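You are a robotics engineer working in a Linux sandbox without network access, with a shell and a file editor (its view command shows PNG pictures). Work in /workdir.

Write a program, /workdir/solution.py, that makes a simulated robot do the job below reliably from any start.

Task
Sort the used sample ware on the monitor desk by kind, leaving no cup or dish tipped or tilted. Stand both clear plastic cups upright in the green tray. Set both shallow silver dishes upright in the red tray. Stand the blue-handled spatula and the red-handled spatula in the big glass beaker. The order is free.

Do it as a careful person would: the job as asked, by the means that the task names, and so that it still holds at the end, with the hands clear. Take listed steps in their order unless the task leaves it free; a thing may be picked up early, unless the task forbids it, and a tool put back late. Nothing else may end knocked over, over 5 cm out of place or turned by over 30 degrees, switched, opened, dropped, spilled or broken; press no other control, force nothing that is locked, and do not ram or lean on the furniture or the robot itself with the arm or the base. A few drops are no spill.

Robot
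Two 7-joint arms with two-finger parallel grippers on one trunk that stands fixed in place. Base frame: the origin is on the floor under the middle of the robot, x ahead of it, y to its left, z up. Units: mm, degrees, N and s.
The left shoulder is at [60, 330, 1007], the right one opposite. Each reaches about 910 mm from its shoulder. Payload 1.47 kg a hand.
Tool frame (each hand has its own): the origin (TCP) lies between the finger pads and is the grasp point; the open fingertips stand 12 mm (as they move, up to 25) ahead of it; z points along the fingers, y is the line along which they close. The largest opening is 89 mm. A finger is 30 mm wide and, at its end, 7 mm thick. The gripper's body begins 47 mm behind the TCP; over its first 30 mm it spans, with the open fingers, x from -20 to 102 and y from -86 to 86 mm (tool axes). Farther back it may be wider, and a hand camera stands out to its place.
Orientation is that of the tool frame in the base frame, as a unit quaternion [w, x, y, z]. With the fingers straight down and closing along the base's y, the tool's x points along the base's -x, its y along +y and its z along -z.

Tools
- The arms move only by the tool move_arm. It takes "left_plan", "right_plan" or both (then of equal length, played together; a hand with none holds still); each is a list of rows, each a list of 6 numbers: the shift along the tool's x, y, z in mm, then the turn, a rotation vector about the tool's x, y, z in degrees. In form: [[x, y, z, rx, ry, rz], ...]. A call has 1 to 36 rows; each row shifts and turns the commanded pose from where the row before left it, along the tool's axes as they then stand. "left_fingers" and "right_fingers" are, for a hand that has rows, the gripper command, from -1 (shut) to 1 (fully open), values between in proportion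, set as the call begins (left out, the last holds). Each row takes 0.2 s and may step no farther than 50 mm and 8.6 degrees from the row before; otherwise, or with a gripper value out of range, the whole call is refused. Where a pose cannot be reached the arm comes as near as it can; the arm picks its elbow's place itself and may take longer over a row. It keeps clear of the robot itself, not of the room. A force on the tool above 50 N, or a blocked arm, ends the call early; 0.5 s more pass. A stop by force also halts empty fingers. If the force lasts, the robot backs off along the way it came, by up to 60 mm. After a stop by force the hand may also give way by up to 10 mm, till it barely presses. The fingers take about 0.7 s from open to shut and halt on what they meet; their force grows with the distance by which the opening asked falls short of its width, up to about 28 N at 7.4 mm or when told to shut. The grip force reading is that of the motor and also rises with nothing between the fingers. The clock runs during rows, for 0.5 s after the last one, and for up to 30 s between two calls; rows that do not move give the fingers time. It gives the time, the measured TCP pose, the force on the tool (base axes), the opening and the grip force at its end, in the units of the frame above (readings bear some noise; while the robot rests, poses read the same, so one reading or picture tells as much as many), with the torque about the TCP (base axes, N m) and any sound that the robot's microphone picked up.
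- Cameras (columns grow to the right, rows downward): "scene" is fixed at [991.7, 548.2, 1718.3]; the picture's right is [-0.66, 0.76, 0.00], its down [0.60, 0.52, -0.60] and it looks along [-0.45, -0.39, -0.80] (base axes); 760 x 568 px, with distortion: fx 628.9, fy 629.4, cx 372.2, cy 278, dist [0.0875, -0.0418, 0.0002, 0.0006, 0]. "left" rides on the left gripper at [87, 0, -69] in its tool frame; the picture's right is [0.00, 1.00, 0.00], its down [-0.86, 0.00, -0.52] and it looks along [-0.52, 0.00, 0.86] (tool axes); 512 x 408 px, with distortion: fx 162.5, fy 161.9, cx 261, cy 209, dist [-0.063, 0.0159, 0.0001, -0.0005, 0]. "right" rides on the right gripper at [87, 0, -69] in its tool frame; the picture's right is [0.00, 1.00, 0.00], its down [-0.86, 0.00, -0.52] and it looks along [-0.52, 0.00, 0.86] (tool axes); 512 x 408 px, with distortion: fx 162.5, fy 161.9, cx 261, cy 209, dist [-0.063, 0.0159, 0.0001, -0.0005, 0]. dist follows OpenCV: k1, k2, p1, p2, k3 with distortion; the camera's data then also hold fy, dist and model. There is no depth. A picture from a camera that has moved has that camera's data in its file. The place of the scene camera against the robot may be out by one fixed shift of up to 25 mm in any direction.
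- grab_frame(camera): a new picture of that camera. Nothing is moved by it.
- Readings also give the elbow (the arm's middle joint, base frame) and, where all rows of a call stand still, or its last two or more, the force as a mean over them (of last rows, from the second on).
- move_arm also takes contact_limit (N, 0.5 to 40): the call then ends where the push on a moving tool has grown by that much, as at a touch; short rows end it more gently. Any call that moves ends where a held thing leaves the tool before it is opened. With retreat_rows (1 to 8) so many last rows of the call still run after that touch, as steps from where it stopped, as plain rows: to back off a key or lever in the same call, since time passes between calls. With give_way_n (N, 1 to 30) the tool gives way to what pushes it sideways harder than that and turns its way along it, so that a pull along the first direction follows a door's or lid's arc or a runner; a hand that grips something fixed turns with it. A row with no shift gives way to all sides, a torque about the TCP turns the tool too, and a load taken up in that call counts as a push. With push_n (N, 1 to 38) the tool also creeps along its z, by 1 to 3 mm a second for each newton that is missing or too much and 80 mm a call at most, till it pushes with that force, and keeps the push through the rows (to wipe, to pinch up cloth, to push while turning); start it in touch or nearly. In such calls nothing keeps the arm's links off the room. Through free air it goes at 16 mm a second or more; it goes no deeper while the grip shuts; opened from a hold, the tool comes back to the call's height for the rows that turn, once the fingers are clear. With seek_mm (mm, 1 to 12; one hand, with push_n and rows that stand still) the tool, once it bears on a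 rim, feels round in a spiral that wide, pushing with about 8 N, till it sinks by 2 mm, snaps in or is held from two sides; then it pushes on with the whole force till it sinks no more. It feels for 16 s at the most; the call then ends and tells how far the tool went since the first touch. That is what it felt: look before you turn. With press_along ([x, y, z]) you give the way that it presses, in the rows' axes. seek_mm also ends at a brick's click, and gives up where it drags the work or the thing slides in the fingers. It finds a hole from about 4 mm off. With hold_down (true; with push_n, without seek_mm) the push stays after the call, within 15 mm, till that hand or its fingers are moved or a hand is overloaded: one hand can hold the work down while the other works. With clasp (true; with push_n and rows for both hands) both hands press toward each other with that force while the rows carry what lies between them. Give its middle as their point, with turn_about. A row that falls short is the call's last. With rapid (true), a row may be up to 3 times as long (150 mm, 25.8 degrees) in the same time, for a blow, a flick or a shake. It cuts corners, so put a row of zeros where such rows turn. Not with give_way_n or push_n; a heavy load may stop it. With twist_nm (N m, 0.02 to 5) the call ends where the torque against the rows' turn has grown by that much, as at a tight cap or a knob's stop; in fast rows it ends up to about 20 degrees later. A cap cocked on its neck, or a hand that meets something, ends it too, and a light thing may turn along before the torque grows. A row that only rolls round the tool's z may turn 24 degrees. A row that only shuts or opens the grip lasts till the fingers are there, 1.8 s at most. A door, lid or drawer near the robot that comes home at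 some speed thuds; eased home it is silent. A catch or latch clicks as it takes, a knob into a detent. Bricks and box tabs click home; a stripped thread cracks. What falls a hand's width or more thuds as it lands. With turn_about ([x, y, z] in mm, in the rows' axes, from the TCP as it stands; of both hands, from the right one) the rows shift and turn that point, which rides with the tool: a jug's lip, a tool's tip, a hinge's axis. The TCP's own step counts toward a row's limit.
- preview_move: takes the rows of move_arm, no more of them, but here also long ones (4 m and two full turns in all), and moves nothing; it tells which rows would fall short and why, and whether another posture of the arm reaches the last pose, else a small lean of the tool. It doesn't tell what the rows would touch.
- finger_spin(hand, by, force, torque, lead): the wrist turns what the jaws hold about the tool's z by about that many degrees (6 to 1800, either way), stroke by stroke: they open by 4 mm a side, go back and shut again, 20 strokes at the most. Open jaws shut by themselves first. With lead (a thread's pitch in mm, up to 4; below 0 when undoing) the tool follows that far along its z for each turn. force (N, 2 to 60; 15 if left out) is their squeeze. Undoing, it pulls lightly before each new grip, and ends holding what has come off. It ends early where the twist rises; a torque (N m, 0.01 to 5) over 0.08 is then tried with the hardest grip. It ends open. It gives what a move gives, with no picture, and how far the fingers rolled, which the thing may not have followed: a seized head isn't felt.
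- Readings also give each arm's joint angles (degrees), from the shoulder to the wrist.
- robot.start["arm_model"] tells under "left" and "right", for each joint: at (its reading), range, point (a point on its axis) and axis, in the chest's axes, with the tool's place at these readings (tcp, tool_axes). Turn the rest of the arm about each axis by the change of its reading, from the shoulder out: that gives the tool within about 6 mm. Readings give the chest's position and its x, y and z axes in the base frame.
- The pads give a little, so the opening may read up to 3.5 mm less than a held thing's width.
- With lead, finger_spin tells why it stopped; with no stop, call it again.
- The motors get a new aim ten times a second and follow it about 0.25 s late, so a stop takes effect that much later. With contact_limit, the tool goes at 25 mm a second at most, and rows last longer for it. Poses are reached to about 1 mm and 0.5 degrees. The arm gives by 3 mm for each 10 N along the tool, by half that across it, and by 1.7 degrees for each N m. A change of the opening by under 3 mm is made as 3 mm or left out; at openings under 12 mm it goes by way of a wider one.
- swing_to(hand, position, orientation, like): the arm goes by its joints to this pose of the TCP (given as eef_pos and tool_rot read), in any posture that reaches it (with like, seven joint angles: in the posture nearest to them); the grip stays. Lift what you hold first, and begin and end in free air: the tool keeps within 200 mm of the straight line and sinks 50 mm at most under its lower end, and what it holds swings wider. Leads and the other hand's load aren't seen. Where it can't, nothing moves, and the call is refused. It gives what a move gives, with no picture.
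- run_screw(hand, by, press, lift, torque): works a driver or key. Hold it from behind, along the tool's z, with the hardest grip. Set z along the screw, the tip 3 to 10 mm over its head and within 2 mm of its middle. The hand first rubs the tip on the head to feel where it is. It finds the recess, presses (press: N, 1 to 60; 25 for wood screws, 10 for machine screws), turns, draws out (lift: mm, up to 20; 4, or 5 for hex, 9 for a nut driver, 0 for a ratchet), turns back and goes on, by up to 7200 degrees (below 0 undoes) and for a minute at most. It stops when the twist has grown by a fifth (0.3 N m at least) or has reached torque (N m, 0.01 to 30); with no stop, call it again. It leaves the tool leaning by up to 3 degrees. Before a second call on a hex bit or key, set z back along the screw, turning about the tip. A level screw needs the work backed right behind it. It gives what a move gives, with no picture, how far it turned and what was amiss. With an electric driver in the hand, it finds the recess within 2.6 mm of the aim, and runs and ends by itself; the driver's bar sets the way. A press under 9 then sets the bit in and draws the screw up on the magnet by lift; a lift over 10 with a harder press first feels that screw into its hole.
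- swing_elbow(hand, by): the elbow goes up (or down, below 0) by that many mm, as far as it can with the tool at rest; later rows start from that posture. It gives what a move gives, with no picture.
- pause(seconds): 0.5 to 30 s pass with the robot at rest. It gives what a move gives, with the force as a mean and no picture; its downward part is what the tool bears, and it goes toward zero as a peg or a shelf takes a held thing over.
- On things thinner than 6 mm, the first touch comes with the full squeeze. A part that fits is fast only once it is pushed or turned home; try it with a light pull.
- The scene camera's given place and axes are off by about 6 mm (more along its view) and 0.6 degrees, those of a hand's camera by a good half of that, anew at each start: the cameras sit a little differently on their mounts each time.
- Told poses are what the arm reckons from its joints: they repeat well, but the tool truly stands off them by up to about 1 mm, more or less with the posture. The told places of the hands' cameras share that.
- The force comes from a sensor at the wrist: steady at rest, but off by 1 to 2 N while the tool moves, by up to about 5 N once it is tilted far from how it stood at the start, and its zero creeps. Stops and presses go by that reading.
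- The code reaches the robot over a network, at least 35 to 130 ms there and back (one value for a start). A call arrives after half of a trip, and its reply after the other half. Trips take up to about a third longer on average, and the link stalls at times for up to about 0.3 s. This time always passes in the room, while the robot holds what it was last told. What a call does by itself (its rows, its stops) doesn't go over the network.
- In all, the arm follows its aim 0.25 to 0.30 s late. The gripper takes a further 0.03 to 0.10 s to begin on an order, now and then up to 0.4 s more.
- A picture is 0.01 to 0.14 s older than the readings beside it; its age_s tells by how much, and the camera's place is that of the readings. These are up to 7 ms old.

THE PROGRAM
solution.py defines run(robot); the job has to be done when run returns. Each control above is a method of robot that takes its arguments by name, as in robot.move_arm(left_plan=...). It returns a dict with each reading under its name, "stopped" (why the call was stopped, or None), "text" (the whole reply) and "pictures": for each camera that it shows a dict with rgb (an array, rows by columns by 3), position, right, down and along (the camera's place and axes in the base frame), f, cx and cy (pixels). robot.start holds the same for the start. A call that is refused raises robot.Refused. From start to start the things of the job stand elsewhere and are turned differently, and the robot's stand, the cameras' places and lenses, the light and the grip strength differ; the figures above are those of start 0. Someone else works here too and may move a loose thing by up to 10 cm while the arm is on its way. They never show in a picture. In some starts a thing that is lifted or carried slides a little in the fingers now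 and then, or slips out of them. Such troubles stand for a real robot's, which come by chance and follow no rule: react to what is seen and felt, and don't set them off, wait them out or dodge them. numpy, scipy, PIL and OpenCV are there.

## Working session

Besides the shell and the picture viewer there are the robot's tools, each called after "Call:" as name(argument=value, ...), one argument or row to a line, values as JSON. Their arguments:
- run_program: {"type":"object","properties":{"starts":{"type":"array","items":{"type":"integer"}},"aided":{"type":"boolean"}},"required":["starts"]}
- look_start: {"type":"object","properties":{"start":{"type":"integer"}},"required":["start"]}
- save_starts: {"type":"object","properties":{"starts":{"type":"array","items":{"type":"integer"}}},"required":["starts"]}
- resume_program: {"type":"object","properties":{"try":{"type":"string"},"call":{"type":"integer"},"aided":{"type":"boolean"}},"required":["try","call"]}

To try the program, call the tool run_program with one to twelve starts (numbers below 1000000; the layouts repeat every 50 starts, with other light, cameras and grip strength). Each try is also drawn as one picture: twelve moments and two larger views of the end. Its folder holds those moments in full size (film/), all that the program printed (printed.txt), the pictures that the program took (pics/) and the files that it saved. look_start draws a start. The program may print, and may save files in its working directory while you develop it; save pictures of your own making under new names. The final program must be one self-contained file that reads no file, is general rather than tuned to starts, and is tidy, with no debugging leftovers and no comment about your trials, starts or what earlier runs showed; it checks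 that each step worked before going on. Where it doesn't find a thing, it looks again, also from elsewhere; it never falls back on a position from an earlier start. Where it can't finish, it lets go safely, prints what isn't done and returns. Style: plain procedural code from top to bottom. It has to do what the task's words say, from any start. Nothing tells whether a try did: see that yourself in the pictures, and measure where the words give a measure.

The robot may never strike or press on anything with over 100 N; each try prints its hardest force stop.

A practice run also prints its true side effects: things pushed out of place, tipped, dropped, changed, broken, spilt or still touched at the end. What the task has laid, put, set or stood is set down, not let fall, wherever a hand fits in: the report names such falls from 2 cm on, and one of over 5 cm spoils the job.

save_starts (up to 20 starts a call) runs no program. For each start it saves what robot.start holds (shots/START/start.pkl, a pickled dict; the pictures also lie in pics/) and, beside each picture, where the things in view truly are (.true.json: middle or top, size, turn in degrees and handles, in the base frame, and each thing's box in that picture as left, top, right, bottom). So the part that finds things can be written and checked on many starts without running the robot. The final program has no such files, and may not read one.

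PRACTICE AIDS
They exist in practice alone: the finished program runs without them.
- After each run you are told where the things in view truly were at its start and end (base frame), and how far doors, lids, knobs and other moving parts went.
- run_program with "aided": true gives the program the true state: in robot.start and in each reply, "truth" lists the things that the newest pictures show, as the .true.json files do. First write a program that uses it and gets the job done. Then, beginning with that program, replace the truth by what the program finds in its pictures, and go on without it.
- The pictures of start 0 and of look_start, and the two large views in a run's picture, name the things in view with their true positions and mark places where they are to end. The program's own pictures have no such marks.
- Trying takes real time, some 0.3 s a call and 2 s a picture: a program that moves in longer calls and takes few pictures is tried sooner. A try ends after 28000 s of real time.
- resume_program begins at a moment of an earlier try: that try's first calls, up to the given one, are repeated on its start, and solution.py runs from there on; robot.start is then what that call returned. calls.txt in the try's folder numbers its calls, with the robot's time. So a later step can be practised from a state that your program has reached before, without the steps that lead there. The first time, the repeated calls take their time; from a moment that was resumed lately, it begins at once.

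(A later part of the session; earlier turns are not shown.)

```bash
cd /workdir; cat dev/src/p1_head.py; cat dev/src/p2_vision.py
```

```text
"""Sort the sample ware: cups into the green tray, dishes into the red tray, spatulas into the beaker.

Things are found by matching their outlines and colours to the hand cameras' pictures. Every grasp,
carry and set-down is chosen against a model of the desk, and looked at again before and after.
Units are mm and degrees. A pose is a 4 x 4 matrix; most functions take whole arrays of them.
"""
from types import SimpleNamespace

import cv2
import numpy as np
from numpy.linalg import inv, norm
from scipy.spatial.distance import cdist
from scipy.spatial.transform import Rotation

X, Y, Z = np.eye(3)
DOWN = np.diag([1.0, -1.0, -1.0, 1.0])
SIDE = {"left": 1, "right": -1}
DESK = 785.0
DESK_EDGE = 441.0

# Round things are stacks of cones along their z axis: (from z, to z, radius there, radius there).
CONES = {
    "short cup": [(0, 72, 19.2, 24)],
    "tall cup": [(0, 85, 16, 20)],
    "dish": [(0, 15, 39, 44)],
    "beaker": [(0, 92, 31.5, 36)],
    "spatula": [(0, 28, 6.5, 6.5), (28, 85, 1.6, 1.6), (85, 150, 6.6, 6.6)],
}
# How much each cone's edges count in a picture: near and far half of its top, of its foot, its flanks.
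EDGES = {
    "short cup": [(0.5, 1, 0.8, 0, 1)],
    "tall cup": [(0.5, 1, 0.8, 0, 1)],
    "dish": [(1, 1, 0, 0.7, 0)],
    "beaker": [(0.5, 1, 0.8, 0, 1)],
    "spatula": [(0, 0, 0, 0, 0.4), (0, 0, 0, 0, 0.5), (0.4, 0.4, 0.4, 0.4, 1)],
}
TRAY_HALF = np.array([98.5, 68.5])
TRAY_HEIGHT = 22.0
FLOOR = {"tray": 3.0, "beaker": 6.0}

# Name, kind, colour and where it belongs.
THINGS = [
    ("green tray", "tray", "green", None),
    ("red tray", "tray", "red", None),
    ("beaker", "beaker", None, None),
    ("tall cup", "tall cup", None, "green tray"),
    ("short cup", "short cup", None, "green tray"),
    ("first dish", "dish", None, "red tray"),
    ("second dish", "dish", None, "red tray"),
    ("red spatula", "spatula", "red", "beaker"),
    ("blue spatula", "spatula", "blue", "beaker"),
]

# Finger gaps: to come in with, to ask for, the least and most that mean "held", and to let go with.
GAPS = {
    "short cup": (78, 40, 41, 52, 68),
    "tall cup": (70, 32, 33, 44, 60),
    "dish": (22, 0, 1.8, 11, 15),
    "spatula": (36, 0, 8, 19, 30),
}

# A held thing may have slid between the fingers: how much earlier and later than reckoned it may touch down.
TOUCH_RANGE = {"short cup": (42, 28), "tall cup": (42, 28), "dish": (7, 6), "spatula": (13, 8)}

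# Boxes round the furniture (low corner, high corner), before the room's shift against the robot.
FURNITURE = [
    [[820, -15, 885], [1100, 785, 1400]],      # monitor
    [[835, -400, 700], [1100, 800, 825]],      # its foot and the cables
    [[555, -1000, 700], [1100, -482, 920]],    # base of the melt flow tester
    [[660, -1000, 700], [1100, -580, 1500]],   # its tower
    [[145, -270, 0], [258, 175, 1030]],        # top of the chair's back
    [[145, -290, 0], [310, 195, 900]],         # its lower part
    [[150, 590, 0], [345, 1100, 1055]],        # second chair
]

# The chair's back stands close to the shoulders. Its rim is a tube through these points, and an upper
# arm is a chain of spheres (toward the other arm, toward the elbow). Their radii add up to RIM_DISTANCE.
CHAIR_RIM = [(241, -251, 940), (214, -231, 998), (181, -159, 1010), (163, -60, 1010),
             (166, 41, 1010), (187, 116, 998), (212, 140, 940)]
UPPER_ARM = np.array([(0, 0), (45, 0), (88, 0), (86, 55), (82, 110), (40, 110), (0, 110), (0, 180), (0, 250)])
RIM_DISTANCE = 74.0
# The first joint is kept turned inward this far, which keeps the shoulder's housing off the chair.
LEAST_INWARD = 22.0

# Edges of the furniture by which that shift is found: desk, monitor foot, screen and tester.
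LANDMARKS = [
    [(441, -500, 785), (441, 50, 785)], [(441, 50, 785), (441, 600, 785)],
    [(849, 290, 792), (849, 480, 792)], [(852, 270, 790), (920, 270, 790)], [(852, 500, 790), (920, 500, 790)],
    [(600, -491, 797), (780, -491, 797)],
]

# Lead of a colour over the other two at which a pixel begins to count, and counts fully.
COLOURS = {"red": (0.10, 0.25), "green": (0.04, 0.10), "blue": (0.08, 0.20)}
BODY_ROW = 318

# Scores: below GONE a thing is not there, above SEEN it is, above SURE no better place is sought.
# FAINT will do after a second survey. One view alone has to score MOVED to show a thing at a new place.
GONE, FAINT, SEEN, SURE = 0.2, 0.27, 0.36, 0.5
MOVED = {"tray": 0.42, "spatula": 0.42, "beaker": 0.38, "dish": 0.45, "tall cup": 0.5, "short cup": 0.5}
WORK_AREA = np.array([[435, -560, 0], [850, 740, 0]])

# Where the left hand looks from (x, y, z, heading, tilt), mirrored for the right; then where it looks again.
VIEWPOINTS = [
    [(470, 440, 1020, 0, 25), (600, 330, 1000, 80, 0), (560, 170, 1000, -70, 10), (480, 40, 1020, -20, 25)],
    [(520, 480, 1000, 30, 10), (600, 300, 990, -20, 10), (500, 200, 990, 20, 0), (600, 20, 1000, -50, 10)],
]

# Grasps across a lying thing: turn from its axis, slant, cost. Turned by 180, the camera sees its lower end.
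LYING_GRASPS = [(180, 30, 0), (180, 45, 0.3), (180, 15, 0.6), (180, 0, 1.5), (180, -20, 2),
                (0, -20, 12), (0, 0, 12.5), (0, 20, 13)]
# To fetch a lying thing from close beside another: a narrower gap, and how far the hand may lean sideways.
TIGHT_GRASPS = {"short cup": (61, 20), "tall cup": (53, 20), "spatula": (24, 12)}
# A thing that is laid down to be taken anew is easy to stand up if its axis points this way.
EASY_AXIS = {"spatula": -X, "short cup": Y - X / 4, "tall cup": Y - X / 4}

HOVER = 110.0
CARRY_HEIGHTS = (48.0, 70.0, 120.0, 170.0)
# Sideways bows of a route: how far, and how late along it.
BOWS = [(0, 1)] + [(side * far, late) for side in (1, -1) for far, late in ((60, 1), (130, 1), (90, 0.6), (90, 2.5))]
OVER_BEAKER = 115.0
SPATULA_LEANS = (5.0, 12.0, 19.0)
MOST_TRIES = 8


# ---------------------------------------------------------------- poses and the arms' joints

def shift(offset):
    """Poses that move by the given offsets."""
    offset = np.asarray(offset, float)
    pose = np.tile(np.eye(4), offset.shape[:-1] + (1, 1))
    pose[..., :3, 3] = offset
    return pose


def turn(axis, degrees):
    """Poses that turn about an axis through the origin."""
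    vector = np.asarray(degrees, float)[..., None] * axis
    pose = shift(np.zeros_like(vector))
    matrix = Rotation.from_rotvec(vector.reshape(-1, 3), degrees=True).as_matrix()
    pose[..., :3, :3] = matrix.reshape(vector.shape + (3,))
    return pose


def along(axis, distances):
    """Poses that move along an axis."""
    return shift(np.asarray(distances, float)[..., None] * axis)


def carried(pose, points):
    """Where the poses put the points."""
    return points @ np.swapaxes(pose[..., :3, :3], -1, -2) + pose[..., None, :3, 3]


def lean_of(pose):
    """Angle between a pose's z axis and the vertical."""
    return np.degrees(np.arccos(np.clip(pose[..., 2, 2], -1, 1)))


def grid(xs, ys, zs):
    """All points with these coordinates."""
    return np.stack(np.meshgrid(xs, ys, zs, indexing="ij"), -1).reshape(-1, 3).astype(float)


def line_points(ends):
    """Points and directions along straight lines, given by their two ends."""
    ends = np.array(ends, float)
    share = (np.arange(8)[:, None] + 0.5) / 8
    points = ends[:, :1] + share * (ends[:, 1:] - ends[:, :1])
    return points.reshape(-1, 3), np.repeat(ends[:, 1] - ends[:, 0], 8, 0)


def best_apart(points, merit, spacing, count):
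    """Indices of the few points of highest positive merit that keep a spacing from each other."""
    chosen = []
    while len(chosen) < count and merit.max() > 0:
        chosen.append(merit.argmax())
        merit = np.where(norm(points - points[chosen[-1]], axis=1) < spacing, 0, merit)
    return chosen


def facing_down(position, heading, tilt):
    """Tool pose with the fingers down; camera and tilt point toward the heading."""
    return shift(position) @ turn(Z, heading) @ turn(Y, -tilt) @ DOWN


def read_arm(start, hand):
    """The arm's joint axes and tool in the base frame, at the joint angles `at`."""
    model = {key: np.array(value, float) for key, value in start["arm_model"][hand].items()}
    chest = np.array(start["chest position"], float)
    tool = shift(chest + model["tcp"])
    tool[:3, :3] = model["tool_axes"].T
    return SimpleNamespace(side=SIDE[hand], at=model["at"], limits=model["range"].T, tool=tool,
                           points=chest + model["point"],
                           axes=model["axis"] / norm(model["axis"], axis=1, keepdims=True))


def forward(arm, joints):
    """Tool poses for rows of joint angles, with a point on and the direction of each joint's axis."""
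    chain = shift(np.zeros((len(joints), 3)))
    points, axes = [], []
    for point, axis, angle in zip(arm.points, arm.axes, (joints - arm.at).T):
        points.append(chain[:, :3, :3] @ point + chain[:, :3, 3])
        axes.append(chain[:, :3, :3] @ axis)
        chain = chain @ (shift(point) @ turn(axis, angle) @ shift(-point))
    return chain @ arm.tool, np.stack(points, 1), np.stack(axes, 1)


def solve(arm, tools, joints, rounds, elbow_pull=0.0):
    """Joint angles for the tool poses by least motion from `joints`, and the miss that is left."""
    for _ in range(rounds):
        now, points, axes = forward(arm, joints)
        miss = np.c_[(tools - now)[:, :3, 3] / 300,
                     np.cross(now[:, :3, :3], tools[:, :3, :3], axis=1).sum(2) / 2]
        effect = np.concatenate([np.cross(axes, now[:, None, :3, 3] - points) / 300, axes], 2)
        inward = np.maximum(joints[:, 2:3], LEAST_INWARD - joints[:, :1])
        pull = elbow_pull * np.radians(inward) * (np.arange(7) == 0)
        wanted = miss[..., None] - effect.transpose(0, 2, 1) @ pull[..., None]
        weights = np.linalg.solve(effect.transpose(0, 2, 1) @ effect + 1e-3 * np.eye(6), wanted)
        step = pull + (effect @ weights)[..., 0]
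        step /= np.maximum(1, np.abs(step).max(1, keepdims=True) / 0.4)
        joints = np.clip(joints + np.degrees(step), *arm.limits)
    return joints, norm((tools - now)[:, :3] * [300, 300, 300, 1], axis=(1, 2))


def posture(arm, tools):
    """Elbow-up joint angles for the tool poses."""
    reach = tools[:, :3, 3] - arm.points[0]
    bearing = np.degrees(np.arctan2(reach[:, 1], reach[:, 0]))
    heading = np.degrees(np.arctan2(tools[:, 1, 0], tools[:, 0, 0]))
    joints = np.tile([0.0, 0, 0, 100, 0, 80, 0], (len(tools), 1))
    joints[:, 0] = np.maximum(-arm.side * bearing, LEAST_INWARD)
    joints[:, 2] = -arm.side * bearing - joints[:, 0]
    joints[:, 6] = arm.side * ((heading - bearing + 180) % 360 - 180)
    return solve(arm, tools, solve(arm, tools, joints, 16, 0.6)[0], 4)[0]


# ---------------------------------------------------------------- matching models to pictures

def pixels(view, points):
    """Picture columns and rows of points, and the points in the camera's frame."""
    seen = (points - view.camera[:3, 3]).astype(np.float32) @ view.camera[:3, :3].astype(np.float32)
    depth = np.maximum(seen[..., 2], 1)
    x, y = seen[..., 0] / depth, seen[..., 1] / depth
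    square = np.minimum(x * x + y * y, 9)
    bend = 1 + square * (view.k1 + square * view.k2)
    return x * bend * view.fx + view.cx, y * bend * view.fy + view.cy, seen


def edge_field(rgb):
    """Edges as doubled directions, scaled so that faint ones count nearly as much as strong ones."""
    grey = np.log(cv2.GaussianBlur(rgb @ np.float32([0.3, 0.5, 0.2]), (0, 0), 0.8) + 25)
    tint = np.log(cv2.GaussianBlur(rgb, (0, 0), 1.2) + 25)
    field, energy = 0, 0
    for layer in (grey, 0.6 * (tint[..., 0] - tint[..., 1]), 0.4 * (tint[..., 2] - tint[..., 1])):
        slope = cv2.Scharr(layer, cv2.CV_32F, 1, 0) + 1j * cv2.Scharr(layer, cv2.CV_32F, 0, 1)
        field, energy = field + slope * slope, energy + np.abs(slope) ** 2
    grain = np.median(energy[grey > np.percentile(grey, 65)])
    field = field / (0.5 * energy + cv2.GaussianBlur(energy, (0, 0), 2.0) + 5 * grain + 1e-3)
    return np.dstack([field.real, field.imag]).astype(np.float32)


def colour_maps(rgb):
    """How surely each pixel is red, green or blue. The gripper's grey body gives the white point."""
    white = np.median(rgb[355:400, 200:320], axis=(0, 1)) + 5
    balanced = cv2.GaussianBlur(rgb, (0, 0), 0.8) * (white.mean() / white)
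    maps = {}
    for i, (name, (low, high)) in enumerate(COLOURS.items()):
        lead = (balanced[..., i] - np.delete(balanced, i, 2).max(2)) / (balanced.max(2) + 25)
        maps[name] = np.clip((lead - low) / (high - low), 0, 1).astype(np.float32)
    return maps


def blot_out(view, points):
    """Mark the part of the picture that these points span as hidden."""
    columns, rows, _ = pixels(view, points)
    hull = cv2.convexHull(np.c_[columns, rows].clip(-2000, 2000).round().astype(np.int32))
    cv2.fillConvexPoly(view.open, hull, 0)
    cv2.polylines(view.open, [hull], True, 0, 5)


def take_view(cell, hand):
    """A picture from the hand's camera, prepared for matching."""
    picture = cell.robot.grab_frame(camera=hand)["pictures"][hand]
    rgb = picture["rgb"].astype(np.float32)
    told = shift(picture["position"])
    told[:3, :3] = np.transpose([picture["right"], picture["down"], picture["along"]])
    view = SimpleNamespace(hand=hand, told=told, camera=told @ cell.mounts[hand], colours=colour_maps(rgb),
                           fx=float(picture["f"]), fy=float(picture["fy"]), cx=float(picture["cx"]),
                           cy=float(picture["cy"]), k1=float(picture["dist"][0]), k2=float(picture["dist"][1]))
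    view.open = 1 - cv2.erode(np.float32(rgb.min(2) > 243), np.ones((7, 7)))
    view.open[:2] = view.open[BODY_ROW:] = view.open[:, :2] = view.open[:, -2:] = 0
    spheres = hand_spheres(cell.reading[hand + "_finger_gap"])
    for x, y, z, radius in spheres[spheres[:, 3] < 10]:
        corners = [x, y, z] + radius * grid([-1, 1], [-1, 1], [-1, 1])
        blot_out(view, carried(tool_pose(cell, hand), np.r_[corners, corners + [0, np.sign(y) * 4, -14]]))
    fine = edge_field(rgb)
    view.edges = {"fine": fine, "coarse": 1.6 * cv2.GaussianBlur(fine, (0, 0), 1.8)}
    return view


def outline(kind, eyes):
    """Points, directions and weights of the edges that a thing shows to eyes given in its frame."""
    if kind == "room":
        return *line_points(LANDMARKS), np.ones((len(eyes), 8 * len(LANDMARKS)))
    if kind == "tray":
        corners = np.array([[1, 1], [1, -1], [-1, -1], [-1, 1], [1, 1]]) * TRAY_HALF
        points, directions = line_points([[(*a, z), (*b, z)] for z in (TRAY_HEIGHT, 1)
                                          for a, b in zip(corners, corners[1:])])
        outward = np.cross(Z, directions)
        facing = eyes @ outward.T > (points * outward).sum(1)
        return points, directions, np.where(points[:, 2] > 1, np.where(facing, 0.3, 1), facing)
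    parts = []
    bearing, off_axis = np.arctan2(eyes[:, 1:2], eyes[:, :1]), norm(eyes[:, :2] + 1e-6, axis=1)[:, None]
    for (z0, z1, r0, r1), (top_near, top_far, foot_near, foot_far, flank) in zip(CONES[kind], EDGES[kind]):
< truncated lines 315-366 >
..., points))
            visible = lookup(mask, columns, rows)
            painted = lookup(view.colours[thing.colour], columns, rows) * visible
            means.append(painted.sum(1) / (visible.sum(1) + 0.5))
            share = np.minimum(share, 1.5 * visible.mean(1))
        fit = 0.7 * fit + 0.7 * (means[0] - means[1]) - 0.27
    return fit, share


def middle(thing, poses):
    """Where the middle of the thing, or of a spatula's handle, lies in these poses."""
    height = np.mean(CONES[thing.kind][-1][:2]) if thing.kind in CONES else 0
    return poses[..., :3, 3] + poses[..., :3, 2] * height


def score(views, thing, poses, level="fine"):
    """How well each pose fits the views together. Near views count most; unseen poses score nothing."""
    total, weight = np.zeros(len(poses)), np.full(len(poses), 0.12)
    centres = middle(thing, poses)
    for view in views:
        seen = (centres - view.camera[:3, 3]) @ view.camera[:3, :3]
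        reach = norm(seen, axis=1)
        within = np.flatnonzero((reach < 650) & (seen[:, 2] > 0.25 * reach) | (thing.kind == "room"))
        for first in range(0, len(within), 4000):
            some = within[first:first + 4000]
            fit, share = evidence(view, thing, poses[some], level)
            trust = share ** 2 * (1 if thing.kind == "room" else np.minimum(1, (330 / reach[some]) ** 2))
            total[some] += trust * fit
            weight[some] += trust
    return total / weight


def polish(rate, pose, pivot, freedoms, sizes, reluctance=0.0):
    """Climb to the best-rated pose near this one, by shifts (X, Y, Z) and turns about the pivot frame."""
    steps = np.stack(np.meshgrid(*[[0, -1, 1]] * len(freedoms)), -1).reshape(-1, len(freedoms))
    best = np.zeros(len(freedoms))
    for size in sizes:
        for _ in range(3):
            amounts = best + size * steps
            change = amounts @ freedoms
            poses = pivot @ shift(change[:, :3]) @ turn(change[:, 3:], 1.0) @ inv(pivot) @ pose
            ratings = rate(poses)
            choice = np.argmax(ratings - reluctance * norm(amounts, axis=1))
            best = amounts[choice]
            if choice == 0:
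                break
    return poses[choice], ratings[choice]


def refit(views, thing, pose, sizes=(2, 1, 0.4), level="fine"):
    """Polish the pose of a thing that rests on the desk, in a tray or in the beaker."""
    freedoms = np.eye(6)[[0, 1, 5] if thing.kind == "tray" or lean_of(pose) > 5 else [0, 1]]
    return polish(lambda poses: score(views, thing, poses, level), pose, shift(middle(thing, pose)),
                  freedoms * [1, 1, 1, 1, 1, 0.7], sizes, 0.002)


def home_in(views, thing, pose, level):
    """Refit from a rough pose, down to the given level of detail."""
    pose, rating = refit(views, thing, pose, (3, 1.5), "coarse")
    return refit(views, thing, pose) if level == "fine" else (pose, rating)


def confirm(views, thing):
    """Refit the thing where it was last seen. One that lies is also tried end for end."""
    centre = shift(middle(thing, thing.pose))
    poses = centre @ turn(Z, [0, 180] if lean_of(thing.pose) > 60 else [0]) @ inv(centre) @ thing.pose
    return max((refit(views, thing, pose) for pose in poses), key=lambda match: match[1])


def settle(views, thing):
    """The thing's pose with height and tilt set free, if that fits clearly better: it may lie on something."""
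    pose, pivot = thing.pose, thing.pose @ along(Z, np.mean(CONES[thing.kind][-1][:2]))
    for level, sizes in (("coarse", (6, 3)), ("fine", (2, 1, 0.5))):
        pose, rating = polish(lambda poses: score(views, thing, poses, level), pose, pivot,
                              np.eye(6)[:5], sizes, 0.002)
    lowest = carried(pose, skin_points(thing.kind))[:, 2].min()
    clearly_better = rating > max(SEEN, score(views, thing, thing.pose[None])[0] + 0.12)
    return pose if clearly_better and DESK - 5 < lowest < DESK + 25 else thing.pose


def over_tray(tray, points, margin=0.0):
    """Which points lie over the tray, or within a margin round it."""
    return (np.abs(carried(inv(tray.pose), points)[:, :2]) < TRAY_HALF + margin).all(1)


def stances(thing):
    """The ways in which a thing may rest over the origin. A cup whose stance is known keeps it."""
    if thing.kind == "tray":
        return [turn(Z, np.arange(0, 180, 10))]
    if thing.kind == "spatula":
        return [turn(Z, np.arange(0, 360, 10)) @ along(Z, 6) @ turn(Y, 90) @ along(Z, -117)]
    _, height, r0, r1 = CONES[thing.kind][0]
    tipped = along(Z, (r0 + r1) / 2) @ turn(Y, 90 - np.degrees((r1 - r0) / height)) @ along(Z, -height / 2)
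    ways = [np.eye(4)[None]] + [turn(Z, np.arange(0, 360, 10)) @ tipped] * ("cup" in thing.kind)
    return ways if thing.pose is None else [ways[-1 if lean_of(thing.pose) > 60 else 0]]


def resting_spots(cell, views, thing, low, high):
    """Points of the desk and of the trays' floors, within a rectangle, at which the thing might rest."""
    nearest = min(view.camera[2, 3] for view in views) - DESK
    step = np.clip(max(nearest / 45, (high - low)[1] / 250), 3.5, 6) * (2 if thing.kind == "tray" else 1)
    spots = grid(np.arange(low[0], high[0], step), np.arange(low[1], high[1], step), [DESK])
    spots = spots[off_furniture(cell, spots) > 0]
    for other in cell.things:
        if thing.kind == "tray" or other is thing or other.pose is None:
            continue
        if other.kind == "tray" and other.colour == thing.colour:
            spots = spots[~over_tray(other, spots, 12)]
        elif other.kind == "tray":
            spots[over_tray(other, spots), 2] += FLOOR["tray"]
        elif not thing.colour and not other.colour:
            spots = spots[norm((spots - middle(other, other.pose))[:, :2], axis=1) > 15 + CONES[other.kind][0][2]]
    if thing.colour is None or len(spots) == 0:
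        return spots
    probes = spots[:, None] + 6 * Z + grid([-1, 0, 1], [-1, 0, 1], [0]) * (55 if thing.kind == "tray" else 2)
    painted = sum(lookup(view.colours[thing.colour], *pixels(view, probes)[:2]).mean(1) for view in views)
    return spots[painted > 0.2]


def candidates(cell, views, thing, low, high):
    """Arrays of poses in which the thing might be: in the beaker, resting within a rectangle, or propped on a tray."""
    spots = resting_spots(cell, views, thing, low, high)
    arrays = [shift(spots)[:, None] @ stance for stance in stances(thing)]
    if thing.kind == "spatula" and thing.home.pose is not None:
        feet = grid(np.arange(-31, 30, 8), np.arange(-24, 25, 8), [7])
        feet = feet[norm(feet, axis=1) < 34]
        hinges = np.cross(Z, 26 * X - feet)
        spans = norm(hinges, axis=1)
        on_rim = shift(feet) @ turn(hinges, np.degrees(np.arctan2(spans, 85)) / spans)
        arrays.insert(0, thing.home.pose @ turn(Z, np.arange(0, 360, 6))[:, None] @ on_rim)
    if "cup" in thing.kind and thing.pose is None and thing.home.pose is not None:
        walls = spots[distance_to(thing.home, spots + 5 * Z) < 1.5]
        leans = np.arange(36, 76, 6)
        on_wall = along(X, -20 * np.tan(np.radians(leans + 3))) @ turn(Y, leans) @ along(X, -CONES[thing.kind][0][2])
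        arrays.append(shift(walls)[:, None, None] @ turn(Z, np.arange(0, 360, 12))[:, None] @ on_wall)
    return [poses.reshape(-1, 4, 4) for poses in arrays]


def search(cell, views, thing, low, high, level="fine"):
    """The best pose of the thing within a rectangle of the desk, and its score."""
    found = [(None, 0.0)]
    for poses in candidates(cell, views, thing, low, high):
        if len(poses) == 0 or found[0][1] > SURE:
            continue
        ratings = score(views, thing, poses, "coarse")
        places = np.c_[middle(thing, poses), 25 * poses[:, :3, 2]]
        found += [home_in(views, thing, poses[i], level)
                  for i in best_apart(places, ratings - 0.5 * ratings.max(), 15, 5)]
        found.sort(key=lambda match: -match[1])
    return found[0]


def calibrate(cell, views):
    """Correct each camera's place on its hand, and the things' poses, till the views agree."""
    known = [thing for thing in cell.things if thing.pose is not None]
    for level, size in (("coarse", 2), ("coarse", 1), ("fine", 1), ("fine", 0.5), ("fine", 0.5)):
        for hand in SIDE:
            own = [view for view in views if view.hand == hand]

            def rate(mounts):
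                return sum((score([view], thing, view.camera @ inv(view.told @ mounts) @ thing.pose, level)
                            for view in own for thing in known), np.zeros(len(mounts)))

            cell.mounts[hand] = polish(rate, cell.mounts[hand], np.eye(4), np.eye(6)[:3], (size, size / 2))[0]
            for view in own:
                view.camera = view.told @ cell.mounts[hand]
        for thing in known:
            thing.pose = refit(views, thing, thing.pose, (size, size / 2), level)[0]


def find_room(cell, views):
    """Find how the desk and its furniture are shifted against the robot."""
    room = SimpleNamespace(kind="room", colour=None)
    poses = shift(grid(np.arange(-120, 121, 4), np.arange(-200, 201, 4), [0]))
    cell.room = poses[score(views, room, poses, "coarse").argmax(), :3, 3]


def tell_cups_apart(cell, views, level):
    """Exchange the two cups if they fit each other's places better than their own."""
    cups = [thing for thing in cell.things if "cup" in thing.kind]
    kept, exchanged = ([(None, 0.0) if place.pose is None else home_in(views, cup, place.pose, level)
                        for cup, place in zip(cups, places)] for places in (cups, cups[::-1]))
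    if exchanged[0][1] + exchanged[1][1] > kept[0][1] + kept[1][1] + 0.05:
        for cup, (pose, _) in zip(cups, exchanged):
            cup.pose = pose


def find_things(cell, views, level, least):
    """Confirm each thing where it was last seen, or else search the whole desk for it."""
    for thing in cell.things:
        if thing.pose is not None:
            pose, rating = confirm(views, thing)
            if rating < SURE:
                centre = middle(thing, pose)
                pose, rating = max((pose, rating), search(cell, views, thing, centre - 40, centre + 40),
                                   key=lambda match: match[1])
            thing.pose = pose if rating > (least if thing.in_doubt else FAINT) else None
    for thing in cell.things:
        if thing.pose is None:
            pose, rating = search(cell, views, thing, cell.room + WORK_AREA[0], cell.room + WORK_AREA[1], level)
            thing.pose = pose if rating > least else None
    tell_cups_apart(cell, views, level)
    for thing in cell.things:
        if thing.pose is not None and thing.home is not None and level == "fine":
            thing.pose = settle(views, thing)
        thing.views, thing.in_doubt = views, level == "coarse"


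def track(cell, view, thing):
    """Update a thing from a new view: refine its pose, follow it if it was moved, or doubt it."""
    centre = middle(thing, thing.pose)
    distance = norm(centre - view.camera[:3, 3])
    if distance > 380 or evidence(view, thing, thing.pose[None], "fine")[1] < 0.5:
        return
    pose, rating = refit([view], thing, thing.pose)
    if rating < SURE or thing.in_doubt:
        reach = 125 if rating < 0.3 or thing.kind == "tray" else 35
        moved, better = search(cell, [view], thing, centre - reach, centre + reach)
        if better > MOVED[thing.kind] and (thing.in_doubt or better > rating + 0.12):
            pose, rating = moved, better
    thing.in_doubt = rating < (SEEN if thing.in_doubt else GONE)
    if rating > SEEN:
        gain = rating - score([view], thing, thing.pose[None])[0]
        if not thing.views or apart(pose, thing.pose) > 4 + distance / 45 and gain > 0.15:
            thing.pose, thing.views = pose, []
        thing.views = thing.views[-9:] + [view]
        thing.pose = confirm(thing.views, thing)[0]


def track_held(view, thing, tool):
    """Note where the held thing has clearly slid between the fingers, and hide it from the view."""
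    thing.pose, pads = tool @ inv(thing.grasp), tool @ along(Z, 17)
    if thing.kind == "spatula":
        slides, turns = grid(np.arange(-6, 7, 2), np.arange(-3, 4), [-3, 0, 3]), np.arange(-40, 41, 2)
        poses = pads @ shift(slides) @ turn(Y, turns[:, None]) @ inv(pads) @ thing.pose
        ratings = np.array([score([view], thing, some) for some in poses]) - 0.008 * norm(slides[:, ::2], axis=1)
        pose = pads @ turn(Y, turns[ratings.max(1).argmax()]) @ inv(pads) @ thing.pose
        slid = ratings.max() > max(0.45, ratings[np.abs(turns) <= 4].max() + 0.06)
    else:
        freedoms, least = ([0, 2, 4, 3], 7) if thing.kind == "dish" else ([0, 2, 4], 16)
        pose, rating = polish(lambda poses: score([view], thing, poses), thing.pose, pads,
                              np.eye(6)[freedoms], (4, 2, 1), 0.012)
        slid = rating > max(SURE, score([view], thing, thing.pose[None])[0] + 0.2) and apart(pose, thing.pose) > least
    if slid:
        thing.pose, thing.grasp = pose, inv(pose) @ tool
    blot_out(view, carried(thing.pose, skin_points(thing.kind)))


def look(cell, hand, held=None):
    """Take a picture and bring all that it shows up to date."""
    view = take_view(cell, hand)
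    if held is not None:
        track_held(view, held, tool_pose(cell, hand))
    for thing in cell.things:
        if thing is not held and thing.pose is not None:
            track(cell, view, thing)


def close_ups(cell, hand):
    """Postures from which the hand's camera looks down into the trays and the beaker on its side."""
    arm, postures = cell.arms[hand], []
    for thing in cell.things:
        if thing.home is None and thing.pose is not None and arm.side * thing.pose[1, 3] > 0:
            tools = facing_down(thing.pose[:3, 3] + 200 * Z, np.arange(-90, 91, 30), 0) @ along(X, -80)
            joints, cost = follow(cell, hand, posture(arm, tools), tools[:, None], 89, None)
            postures += [joints[cost.argmin()]] * bool(cost.min() < 2)
    return postures


def survey(cell):
    """Look over the whole desk with both hands, and again from elsewhere if a thing is missing."""
    views = []
    for viewpoints, least in zip(VIEWPOINTS, (SEEN, FAINT)):
        for hand, arm in cell.arms.items():
            tools = [facing_down([x, arm.side * y, z], arm.side * heading, tilt)
                     for x, y, z, heading, tilt in viewpoints]
            for joints in close_ups(cell, hand) + list(posture(arm, np.array(tools))):
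                bring(cell, hand, joints)
                views.append(take_view(cell, hand))
        if all(thing.pose is None for thing in cell.things):
            find_room(cell, views)
            find_things(cell, views, "coarse", least)
            calibrate(cell, views)
        find_things(cell, views, "fine", least)
        if all(thing.pose is not None for thing in cell.things):
            return
```

```bash
cd /workdir; cat dev/src/p3_plan.py
```

```text
# ---------------------------------------------------------------- room for the hand and what it holds

def fingertip(gap):
    """How far the fingertips stand ahead of the TCP."""
    return 25 - 13 * ((gap - 15) / 74) ** 2


def hand_spheres(gap):
    """The hand as spheres (x, y, z, radius) in the tool frame."""
    half, tip = gap / 2, fingertip(gap)
    side = [(x, half + radius, tip - back, radius)
            for back, radius in ((3.5, 3.5), (14, 5.5), (27, 7), (42, 8))
            for x in (radius - 15, 0, 15 - radius)]
    side += [(0, half + 16, tip - 62, 17), (0, 46 + half / 2, -70, 19), (0, 26, -74, 29), (0, 16, -112, 41)]
    body = [(0, 0, -160, 52), (0, 0, -220, 56), (0, 0, -275, 56), (-36, 0, -100, 25)]
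    camera = [(85, 0, -85, 27), (55, 0, -108, 25)]
    return np.array(side + [(x, -y, z, radius) for x, y, z, radius in side] + body + camera)


def skin_points(kind, spacing=25):
    """Points on the surface of a round thing, in rings some way apart."""
    rings = []
    for z0, z1, r0, r1 in CONES[kind]:
        angles = np.linspace(0, 2 * np.pi, 3 + int(r1 / 3), endpoint=False)
        for share in np.linspace(0, 1, 2 + int((z1 - z0) / spacing)):
            radius = r0 + share * (r1 - r0)
            rings += [(radius * np.cos(a), radius * np.sin(a), z0 + share * (z1 - z0)) for a in angles]
    return np.array(rings)


def beyond(*excess):
    """Distance from a solid, given how far a point lies outside it along each of its directions."""
    return np.sqrt(sum(np.maximum(e, 0) ** 2 for e in excess)) + np.minimum(np.maximum.reduce(excess), 0)


def distance_to(thing, points):
    """Distance of points from a thing. A tray counts as its walls, the rest as solids."""
    x, y, z = (inv(thing.pose)[:3, :3] @ (points.reshape(-1, 3) - thing.pose[:3, 3]).T).astype(np.float32)
    if thing.kind == "tray":
        wall = np.abs(np.maximum(np.abs(x) - TRAY_HALF[0], np.abs(y) - TRAY_HALF[1])) - 1.5
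        return beyond(wall, z - TRAY_HEIGHT).reshape(points.shape[:-1])
    distances = []
    for z0, z1, r0, r1 in CONES[thing.kind]:
        wall = np.sqrt(x * x + y * y) - r0 - (r1 - r0) * np.clip((z - z0) / (z1 - z0), 0, 1)
        distances.append(beyond(wall - 1, np.maximum(z0 - z, z - z1)))
    return np.minimum.reduce(distances).reshape(points.shape[:-1])


def off_furniture(cell, points):
    """Distance of points from the furniture."""
    room = np.moveaxis(points - cell.room, -1, 0).astype(np.float32)
    return np.minimum.reduce([beyond(*[np.maximum(a - p, p - b) for p, a, b in zip(room, low, high)])
                              for low, high in FURNITURE])


def free_space(cell, points, *ignored):
    """Distance of points from the furniture and from all things but the ignored ones."""
    distances = [distance_to(thing, points) for thing in cell.things
                 if thing.pose is not None and not any(thing is other for other in ignored)]
    return np.minimum.reduce(distances + [off_furniture(cell, points)])


def clearance(cell, hand, joints, gap, ignored):
    """Least free space round the arm and its hand."""
    tools, points, axes = forward(cell.arms[hand], joints)
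    spheres = hand_spheres(gap)
    forearm = points[:, 4:5] + axes[:, 4:5] * SIDE[hand] * np.array([[0], [70], [140], [210], [280]])
    wrist = points[:, 5:6] + axes[:, 5:6] * np.array([[-65], [65]])
    centres = np.concatenate([carried(tools, spheres[:, :3]), forearm, wrist, points[:, 3:4]], 1)
    radii = np.r_[spheres[:, 3], np.full(8, 62)]
    over_desk = (centres[..., 2] - radii - DESK)[:, radii > 10].min(1)
    upper_arm = points[:, 1:2] - SIDE[hand] * UPPER_ARM @ axes[:, 1:3] - cell.room
    rim = line_points(list(zip(CHAIR_RIM, CHAIR_RIM[1:])))[0]
    off_chair = cdist(upper_arm.reshape(-1, 3), rim).reshape(len(joints), -1).min(1) - RIM_DISTANCE
    return np.minimum.reduce([(free_space(cell, centres, ignored) - radii).min(1), over_desk, 2 * off_chair])


def penalty(margin, scale):
    """A cost that grows as a margin shrinks and is infinite where none is left."""
    return np.where(margin > 0, np.exp(-np.abs(margin) / scale), np.inf)


def follow(cell, hand, joints, paths, gap, ignored):
    """Joint angles at the end of each path of tool poses, and its cost."""
    arm = cell.arms[hand]
    costs = []
    for tools in np.swapaxes(paths, 0, 1):
        joints, miss = solve(arm, tools, joints, 4)
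        play = np.minimum(joints - arm.limits[0], arm.limits[1] - joints).min(1)
        play = np.minimum.reduce([play, joints[:, 3] - 30, 150 - joints[:, 5], np.abs(joints[:, 5]) + 8])
        cost = np.where(miss < 2, 4 * penalty(play - 6, 12), np.inf)
        costs.append(cost + 8 * penalty(clearance(cell, hand, joints, gap, ignored) - 0.5, 10))
    return joints, np.max(costs, 0) + np.mean(costs, 0)


def load_cost(cell, thing, paths, ignored=None):
    """Cost of each path of a held thing's poses, by how near it comes to other things."""
    costs = 4 * penalty(free_space(cell, carried(paths, skin_points(thing.kind)), thing, ignored).min(2), 10)
    return costs.max(1) + costs.mean(1)


def sweep_cost(cell, thing, grasp, path):
    """Cost of a path of tool poses, by how near hand and load come to things between its ends, in fine steps."""
    skin = carried(inv(grasp), skin_points(thing.kind, 7))
    spheres = np.r_[hand_spheres(GAPS[thing.kind][3]), np.c_[skin, np.zeros(len(skin))]]
    centres = carried(path, spheres[:, :3])
    room = (free_space(cell, np.linspace(centres[:-1], centres[1:], 8), thing) - spheres[:, 3]).min(2)
    wanted = min(room[0, 0], room[-1, -1], 8)
    return max(wanted - room.min(), 0) if room.min() > min(wanted - 2, 1) else np.inf


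# ---------------------------------------------------------------- choosing grasps, places and routes

def across(thing, gap, about, slant, roll=0, back=28, depth=25):
    """A grasp across a lying thing, some way back from its top, as deep as the ground allows."""
    _, height, _, radius = CONES[thing.kind][-1]
    axis = thing.pose[:3, 2]
    centre = thing.pose[:3, 3] + axis * (height - back)
    tips = facing_down(centre, np.degrees(np.arctan2(axis[1], axis[0])) + about, slant) @ turn(X, roll)
    lowest = max(centre[2] - 0.92 * radius, DESK) + 2 + np.abs(tips[2, :2]) @ [15, gap / 2]
    tips[2, 3] = max(lowest, centre[2] - depth)
    return inv(thing.pose) @ tips @ along(Z, -fingertip(GAPS[thing.kind][2]))


def grasps(thing, to_home):
    """Manners of holding the thing: a cost, the gap to come in with, and tool poses in the thing's frame."""
    gap, spins = GAPS[thing.kind][0], turn(Z, np.arange(0, 360, 15))
    if thing.kind == "dish":
        pinch = shift([0, 40, 6.5]) @ turn(X, -20) @ DOWN @ along(Z, -24.5)
        return [(0, gap, spins @ pinch), (0.3, gap, spins @ pinch @ turn(Z, 180))]
    if lean_of(thing.pose) < 60:
        rim = (CONES[thing.kind][-1][1] - 12) * Z
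        return [(tilt / 50, gap, spins @ facing_down(rim, 0, tilt)) for tilt in (10, 25, 40)]
    manners = [(cost, gap, across(thing, gap, about, slant)[None]) for about, slant, cost in LYING_GRASPS]
    if not to_home:
        gap, most = TIGHT_GRASPS[thing.kind]
        ways = grid(np.arange(-40, 41, 20), [-most, 0, most], [15, 32, 50])
        manners += [(15 + np.abs(ways[:, 1]) / 4, gap, np.array([across(thing, gap, about, *way, 8) for way in ways]))
                    for about in (0, 180)]
    return manners


def fellows(cell, thing):
    """The other things in sight that belong in the same tray or beaker."""
    return [other for other in cell.things
            if other.home is thing.home and other is not thing and other.pose is not None]


def home_spots(cell, thing, least=1.0):
    """Spots in the thing's tray or beaker, with some least margin, that leave room for its fellow."""
    home = thing.home
    if home.kind == "beaker":
        return carried(home.pose, FLOOR["beaker"] * Z[None])
    radius = CONES[thing.kind][-1][3] + 1
    local = grid(np.arange(-70, 71), np.arange(-40, 41), [FLOOR["tray"]])
    spots = carried(home.pose, local)
    margin = free_space(cell, spots + 14 * Z, thing) - radius
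    if not any(map(is_home, fellows(cell, thing))):
        margin = np.minimum(margin, 2 * (norm(local[:, :2], axis=1) - radius))
    return spots[best_apart(spots, margin - max(least, 0.4 * margin.max()), 25, 6)]


def into_beaker(cell, thing, poses):
    """The poses of a spatula, each shifted to where it goes in farthest from the glass and its fellow."""
    _, height, foot_radius, top_radius = CONES["beaker"][0]
    poses = shift(grid(np.arange(-24, 25, 4), np.arange(-24, 25, 4), [0]))[:, None] @ poses
    spine = carried(poses, grid([0], [0], [0, 14, 28, 50, 70, 88, 105, 125, 145]))
    girth = np.array([7, 6.5, 6.5, 2, 2, 6.5, 6.5, 6.5, 6.5])
    x, y, z = np.moveaxis(spine - thing.home.pose[:3, 3], -1, 0)
    glass = beyond(foot_radius + (top_radius - foot_radius) * z / height - 1 - np.hypot(x, y), z - height)
    margin = (glass - girth).min(2)
    inside = margin > 2
    for fellow in filter(is_home, fellows(cell, thing)):
        way_in = spine[inside] + grid([0], [0], np.arange(0, OVER_BEAKER, 10))[:, None, None]
        margin[inside] = np.minimum(margin[inside], (distance_to(fellow, way_in) - girth).min((0, 2)))
    return poses[margin.argmax(0), np.arange(poses.shape[1])], margin.max(0)


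def desk_spots(cell, thing):
    """Free spots on the desk that both arms reach."""
    spots = grid(cell.room[0] + DESK_EDGE + np.arange(80, 250, 10), np.arange(-150, 151, 10), [DESK])
    margin = np.minimum(free_space(cell, spots + 10 * Z, thing), 110) - 55
    return spots[best_apart(spots, margin - 0.15 * np.abs(spots[:, 1] - 50 * np.sign(thing.home.pose[1, 3])), 50, 6)]


def attitude(start, lean, spin, share=1.0):
    """The start pose moved to the origin, then brought to a lean and spun about the vertical, or part of the way."""
    hinge = np.cross(Z, start[:3, 2]) + 1e-6 * X
    righted = turn(hinge / norm(hinge), share * (lean - lean_of(start)))
    return turn(Z, share * spin) @ righted @ shift(-start[:3, 3]) @ start


def set_downs(cell, hand, joints, thing, grasp, to_home):
    """The few cheapest ways to set the held thing down, at home or on a free spot of the desk."""
    arm = cell.arms[hand]
    spots = home_spots(cell, thing) if to_home else desk_spots(cell, thing)
    if len(spots) == 0:
        return []
    start = forward(arm, joints[None])[0][0] @ inv(grasp)
    laid = not to_home and (thing.kind == "spatula" or lean_of(start) > 60)
    base, top, r0, r1 = CONES[thing.kind][-1]
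    leans = [90 - np.degrees((r1 - r0) / (top - base))] if laid else SPATULA_LEANS if thing.kind == "spatula" else [0]
    rank, lean, spin = grid(range(len(spots)), leans, np.arange(-270, 271, 15)).T
    spots = spots[rank.astype(int)]
    placed = shift(spots) @ attitude(start, lean, spin)
    cost, entry, entered = 0.15 * rank + np.abs(spin) / 120, CARRY_HEIGHTS[0], None
    if laid:
        placed = along(Z, (r0 + r1) / 2) @ placed @ along(Z, -top / 2)
        cost += 3 * (1 - placed[:, :3, 2] @ EASY_AXIS[thing.kind])
    elif thing.kind == "spatula":
        placed, margin = into_beaker(cell, thing, placed)
        cost, entry, entered = cost + 16 * penalty(margin + 3, 6), OVER_BEAKER, thing.home

    tools, rise = placed @ grasp, along(Z, np.linspace(0, entry, 6))
    down = posture(arm, tools)
    cost += load_cost(cell, thing, rise @ placed[:, None], entered)
    cost += follow(cell, hand, down, rise @ tools[:, None], GAPS[thing.kind][3], thing)[1]
    cost += follow(cell, hand, down, withdrawal(tools), GAPS[thing.kind][4], thing)[1]
    wrist_turn = down[:, 6] - joints[6] + joints[0] - down[:, 0]
    cost += np.where(np.abs(wrist_turn - arm.side * spin) < 150, 0, np.inf)
    cost += sum(12 * np.exp(-norm(placed[:, :3, 3] - snag, axis=1) / 12) for snag in thing.snags)
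    for fellow in fellows(cell, thing) if to_home else []:
        away = norm(spots - fellow.pose[:3, 3], axis=1)
        cost += (away.max() - away) / 50
    return [SimpleNamespace(cost=cost[i], spot=spots[i], lean=lean[i], spin=spin[i], pose=placed[i],
                            joints=down[i], entry=entry)
            for i in np.argsort(cost)[:6] if np.isfinite(cost[i])]


def routes_to(start, end):
    """Paths of a thing's poses from a start to over a set-down, with each one's height and bow."""
    height, bow, late = np.array([(height, *bow) for height in CARRY_HEIGHTS for bow in BOWS]).T[..., None]
    share = np.linspace(0, 1, 15)
    line = (end.pose - start)[:3, 3] * [1, 1, 0]
    across = np.cross(Z, line) / (norm(line) + 30)
    feet = start[:3, 3] + share[:, None] * line + (bow * np.sin(np.pi * share ** late))[..., None] * across
    gone, to_go = (np.clip(part * norm(line) - 70, 0, None) for part in (share, 1 - share))
    feet[..., 2] = np.maximum(DESK + height, np.maximum(start[2, 3] - gone, DESK + end.entry - to_go))
    return shift(feet) @ attitude(start, end.lean, end.spin, share), height[:, 0], bow[:, 0]


def plan_carry(cell, hand, joints, thing, grasp, to_home):
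    """Cheapest set-down for the held thing, with the route of tool poses that leads over it."""
    ends = set_downs(cell, hand, joints, thing, grasp, to_home)
    if not ends:
        return None
    start = forward(cell.arms[hand], joints[None])[0][0] @ inv(grasp)
    routes, height, bow = map(np.concatenate, zip(*[routes_to(start, end) for end in ends]))
    ends = [end for end in ends for _ in range(len(routes) // len(ends))]
    paths = np.concatenate([routes, [[end.pose] for end in ends]], 1) @ grasp
    lifted = solve(cell.arms[hand], paths[:, 0], np.tile(joints, (len(paths), 1)), 4)[0]
    arrived, cost = follow(cell, hand, lifted, paths, GAPS[thing.kind][3], thing)
    cost += load_cost(cell, thing, routes) + [end.cost for end in ends]

    elbow_drift = np.abs(arrived[:, 2] - [end.joints[2] for end in ends])
    off_desk = np.clip(cell.room[0] + DESK_EDGE + 60 - routes[..., 0, 3], 0, None).mean(1)
    below = middle(thing, routes) * [1, 1, 0] + (DESK + 8) * Z
    over_things = (free_space(cell, below, thing) < 45).mean(1) * norm(below[:, -1] - below[:, 0], axis=1)
    cost += np.clip(elbow_drift - 30, 0, None) / 8 + off_desk / 5 + over_things / 80 + np.abs(bow) / 200
    cost += (height - CARRY_HEIGHTS[0]) / (5 if "cup" in thing.kind else 20)
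    checked = np.full(len(cost), np.inf)
    for way in np.argsort(cost):
        if cost[way] < checked.min():
            checked[way] = cost[way] + sweep_cost(cell, thing, grasp, np.r_[[start @ grasp], paths[way, :-1]])
    way = checked.argmin()
    if not np.isfinite(checked[way]):
        return None
    return SimpleNamespace(cost=checked[way], route=paths[way, :-1], end=ends[way].pose, spot=ends[way].spot)


def withdrawal(tools):
    """Paths that back away along the fingers."""
    return tools[:, None] @ along(Z, [0, -15, -35, -70, -HOVER])


def plan_pick(cell, thing, to_home):
    """Cheapest hand and grasp that catches nothing else as it closes, and from which the thing can be carried on."""
    plans = []
    for hand, arm in cell.arms.items():
        for awkwardness, opening, manner in grasps(thing, to_home):
            tools = thing.pose @ manner
            joints = posture(arm, tools)
            hover, cost = follow(cell, hand, joints, withdrawal(tools), opening, thing)
            for gap in np.linspace(opening, GAPS[thing.kind][2] + 3, 4)[1:]:
                cost[clearance(cell, hand, joints, gap, thing) < -1] = np.inf
            cost += np.abs(joints[:, 6]) / 120 + awkwardness + thing.tries * cell.random.random(len(cost))
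            for i in np.argsort(cost)[:2]:
                carry = np.isfinite(cost[i]) and plan_carry(cell, hand, joints[i], thing, manner[i], to_home)
                if carry:
                    plans.append(SimpleNamespace(cost=cost[i] + carry.cost, thing=thing, hand=hand,
                                                 grasp=manner[i], opening=opening, hover=hover[i], to_home=to_home))
    return min(plans, key=lambda plan: plan.cost, default=None)


def next_plan(cell):
    """The first easy transfer that is left to do, or else the least hard. Spatulas rather go last."""
    plans = []
    for thing in cell.things:
        if thing.home is None or thing.pose is None or thing.home.pose is None:
            continue
        if thing.tries < MOST_TRIES and not may_stay(cell, thing):
            plan = plan_pick(cell, thing, True)
            if plan is None or "cup" in thing.kind and lean_of(thing.pose) > 60 and plan.cost > 15 + 5 * thing.tries:
                plan = plan_pick(cell, thing, False) or plan
            if plan is not None:
                detour = 0 if plan.to_home else 15 if len(home_spots(cell, thing)) > 0 else 50
                plans.append((plan.cost + detour + 10 * (thing.kind == "spatula"), plan))
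                if plan.to_home and plan.cost < 10:
                    break
    return min(plans, key=lambda entry: entry[0], default=(0, None))[1]


def is_home(thing):
    """Whether the thing, as last seen, stands where and as it should."""
    if thing.pose is None or thing.home.pose is None:
        return False
    if thing.kind == "spatula":
        return distance_to(thing.home, carried(thing.pose, 55 * Z[None]))[0] < 3 and lean_of(thing.pose) < 50
    inside = over_tray(thing.home, thing.pose[None, :3, 3], -CONES[thing.kind][0][2])[0]
    return inside and thing.pose[2, 3] < DESK + FLOOR["tray"] + 7 and lean_of(thing.pose) < 7


def may_stay(cell, thing):
    """Whether the thing is at home and not in the way of a fellow that is still to come."""
    return is_home(thing) and all(is_home(fellow) or len(home_spots(cell, fellow, 2.0)) > 0
                                  for fellow in fellows(cell, thing))
```

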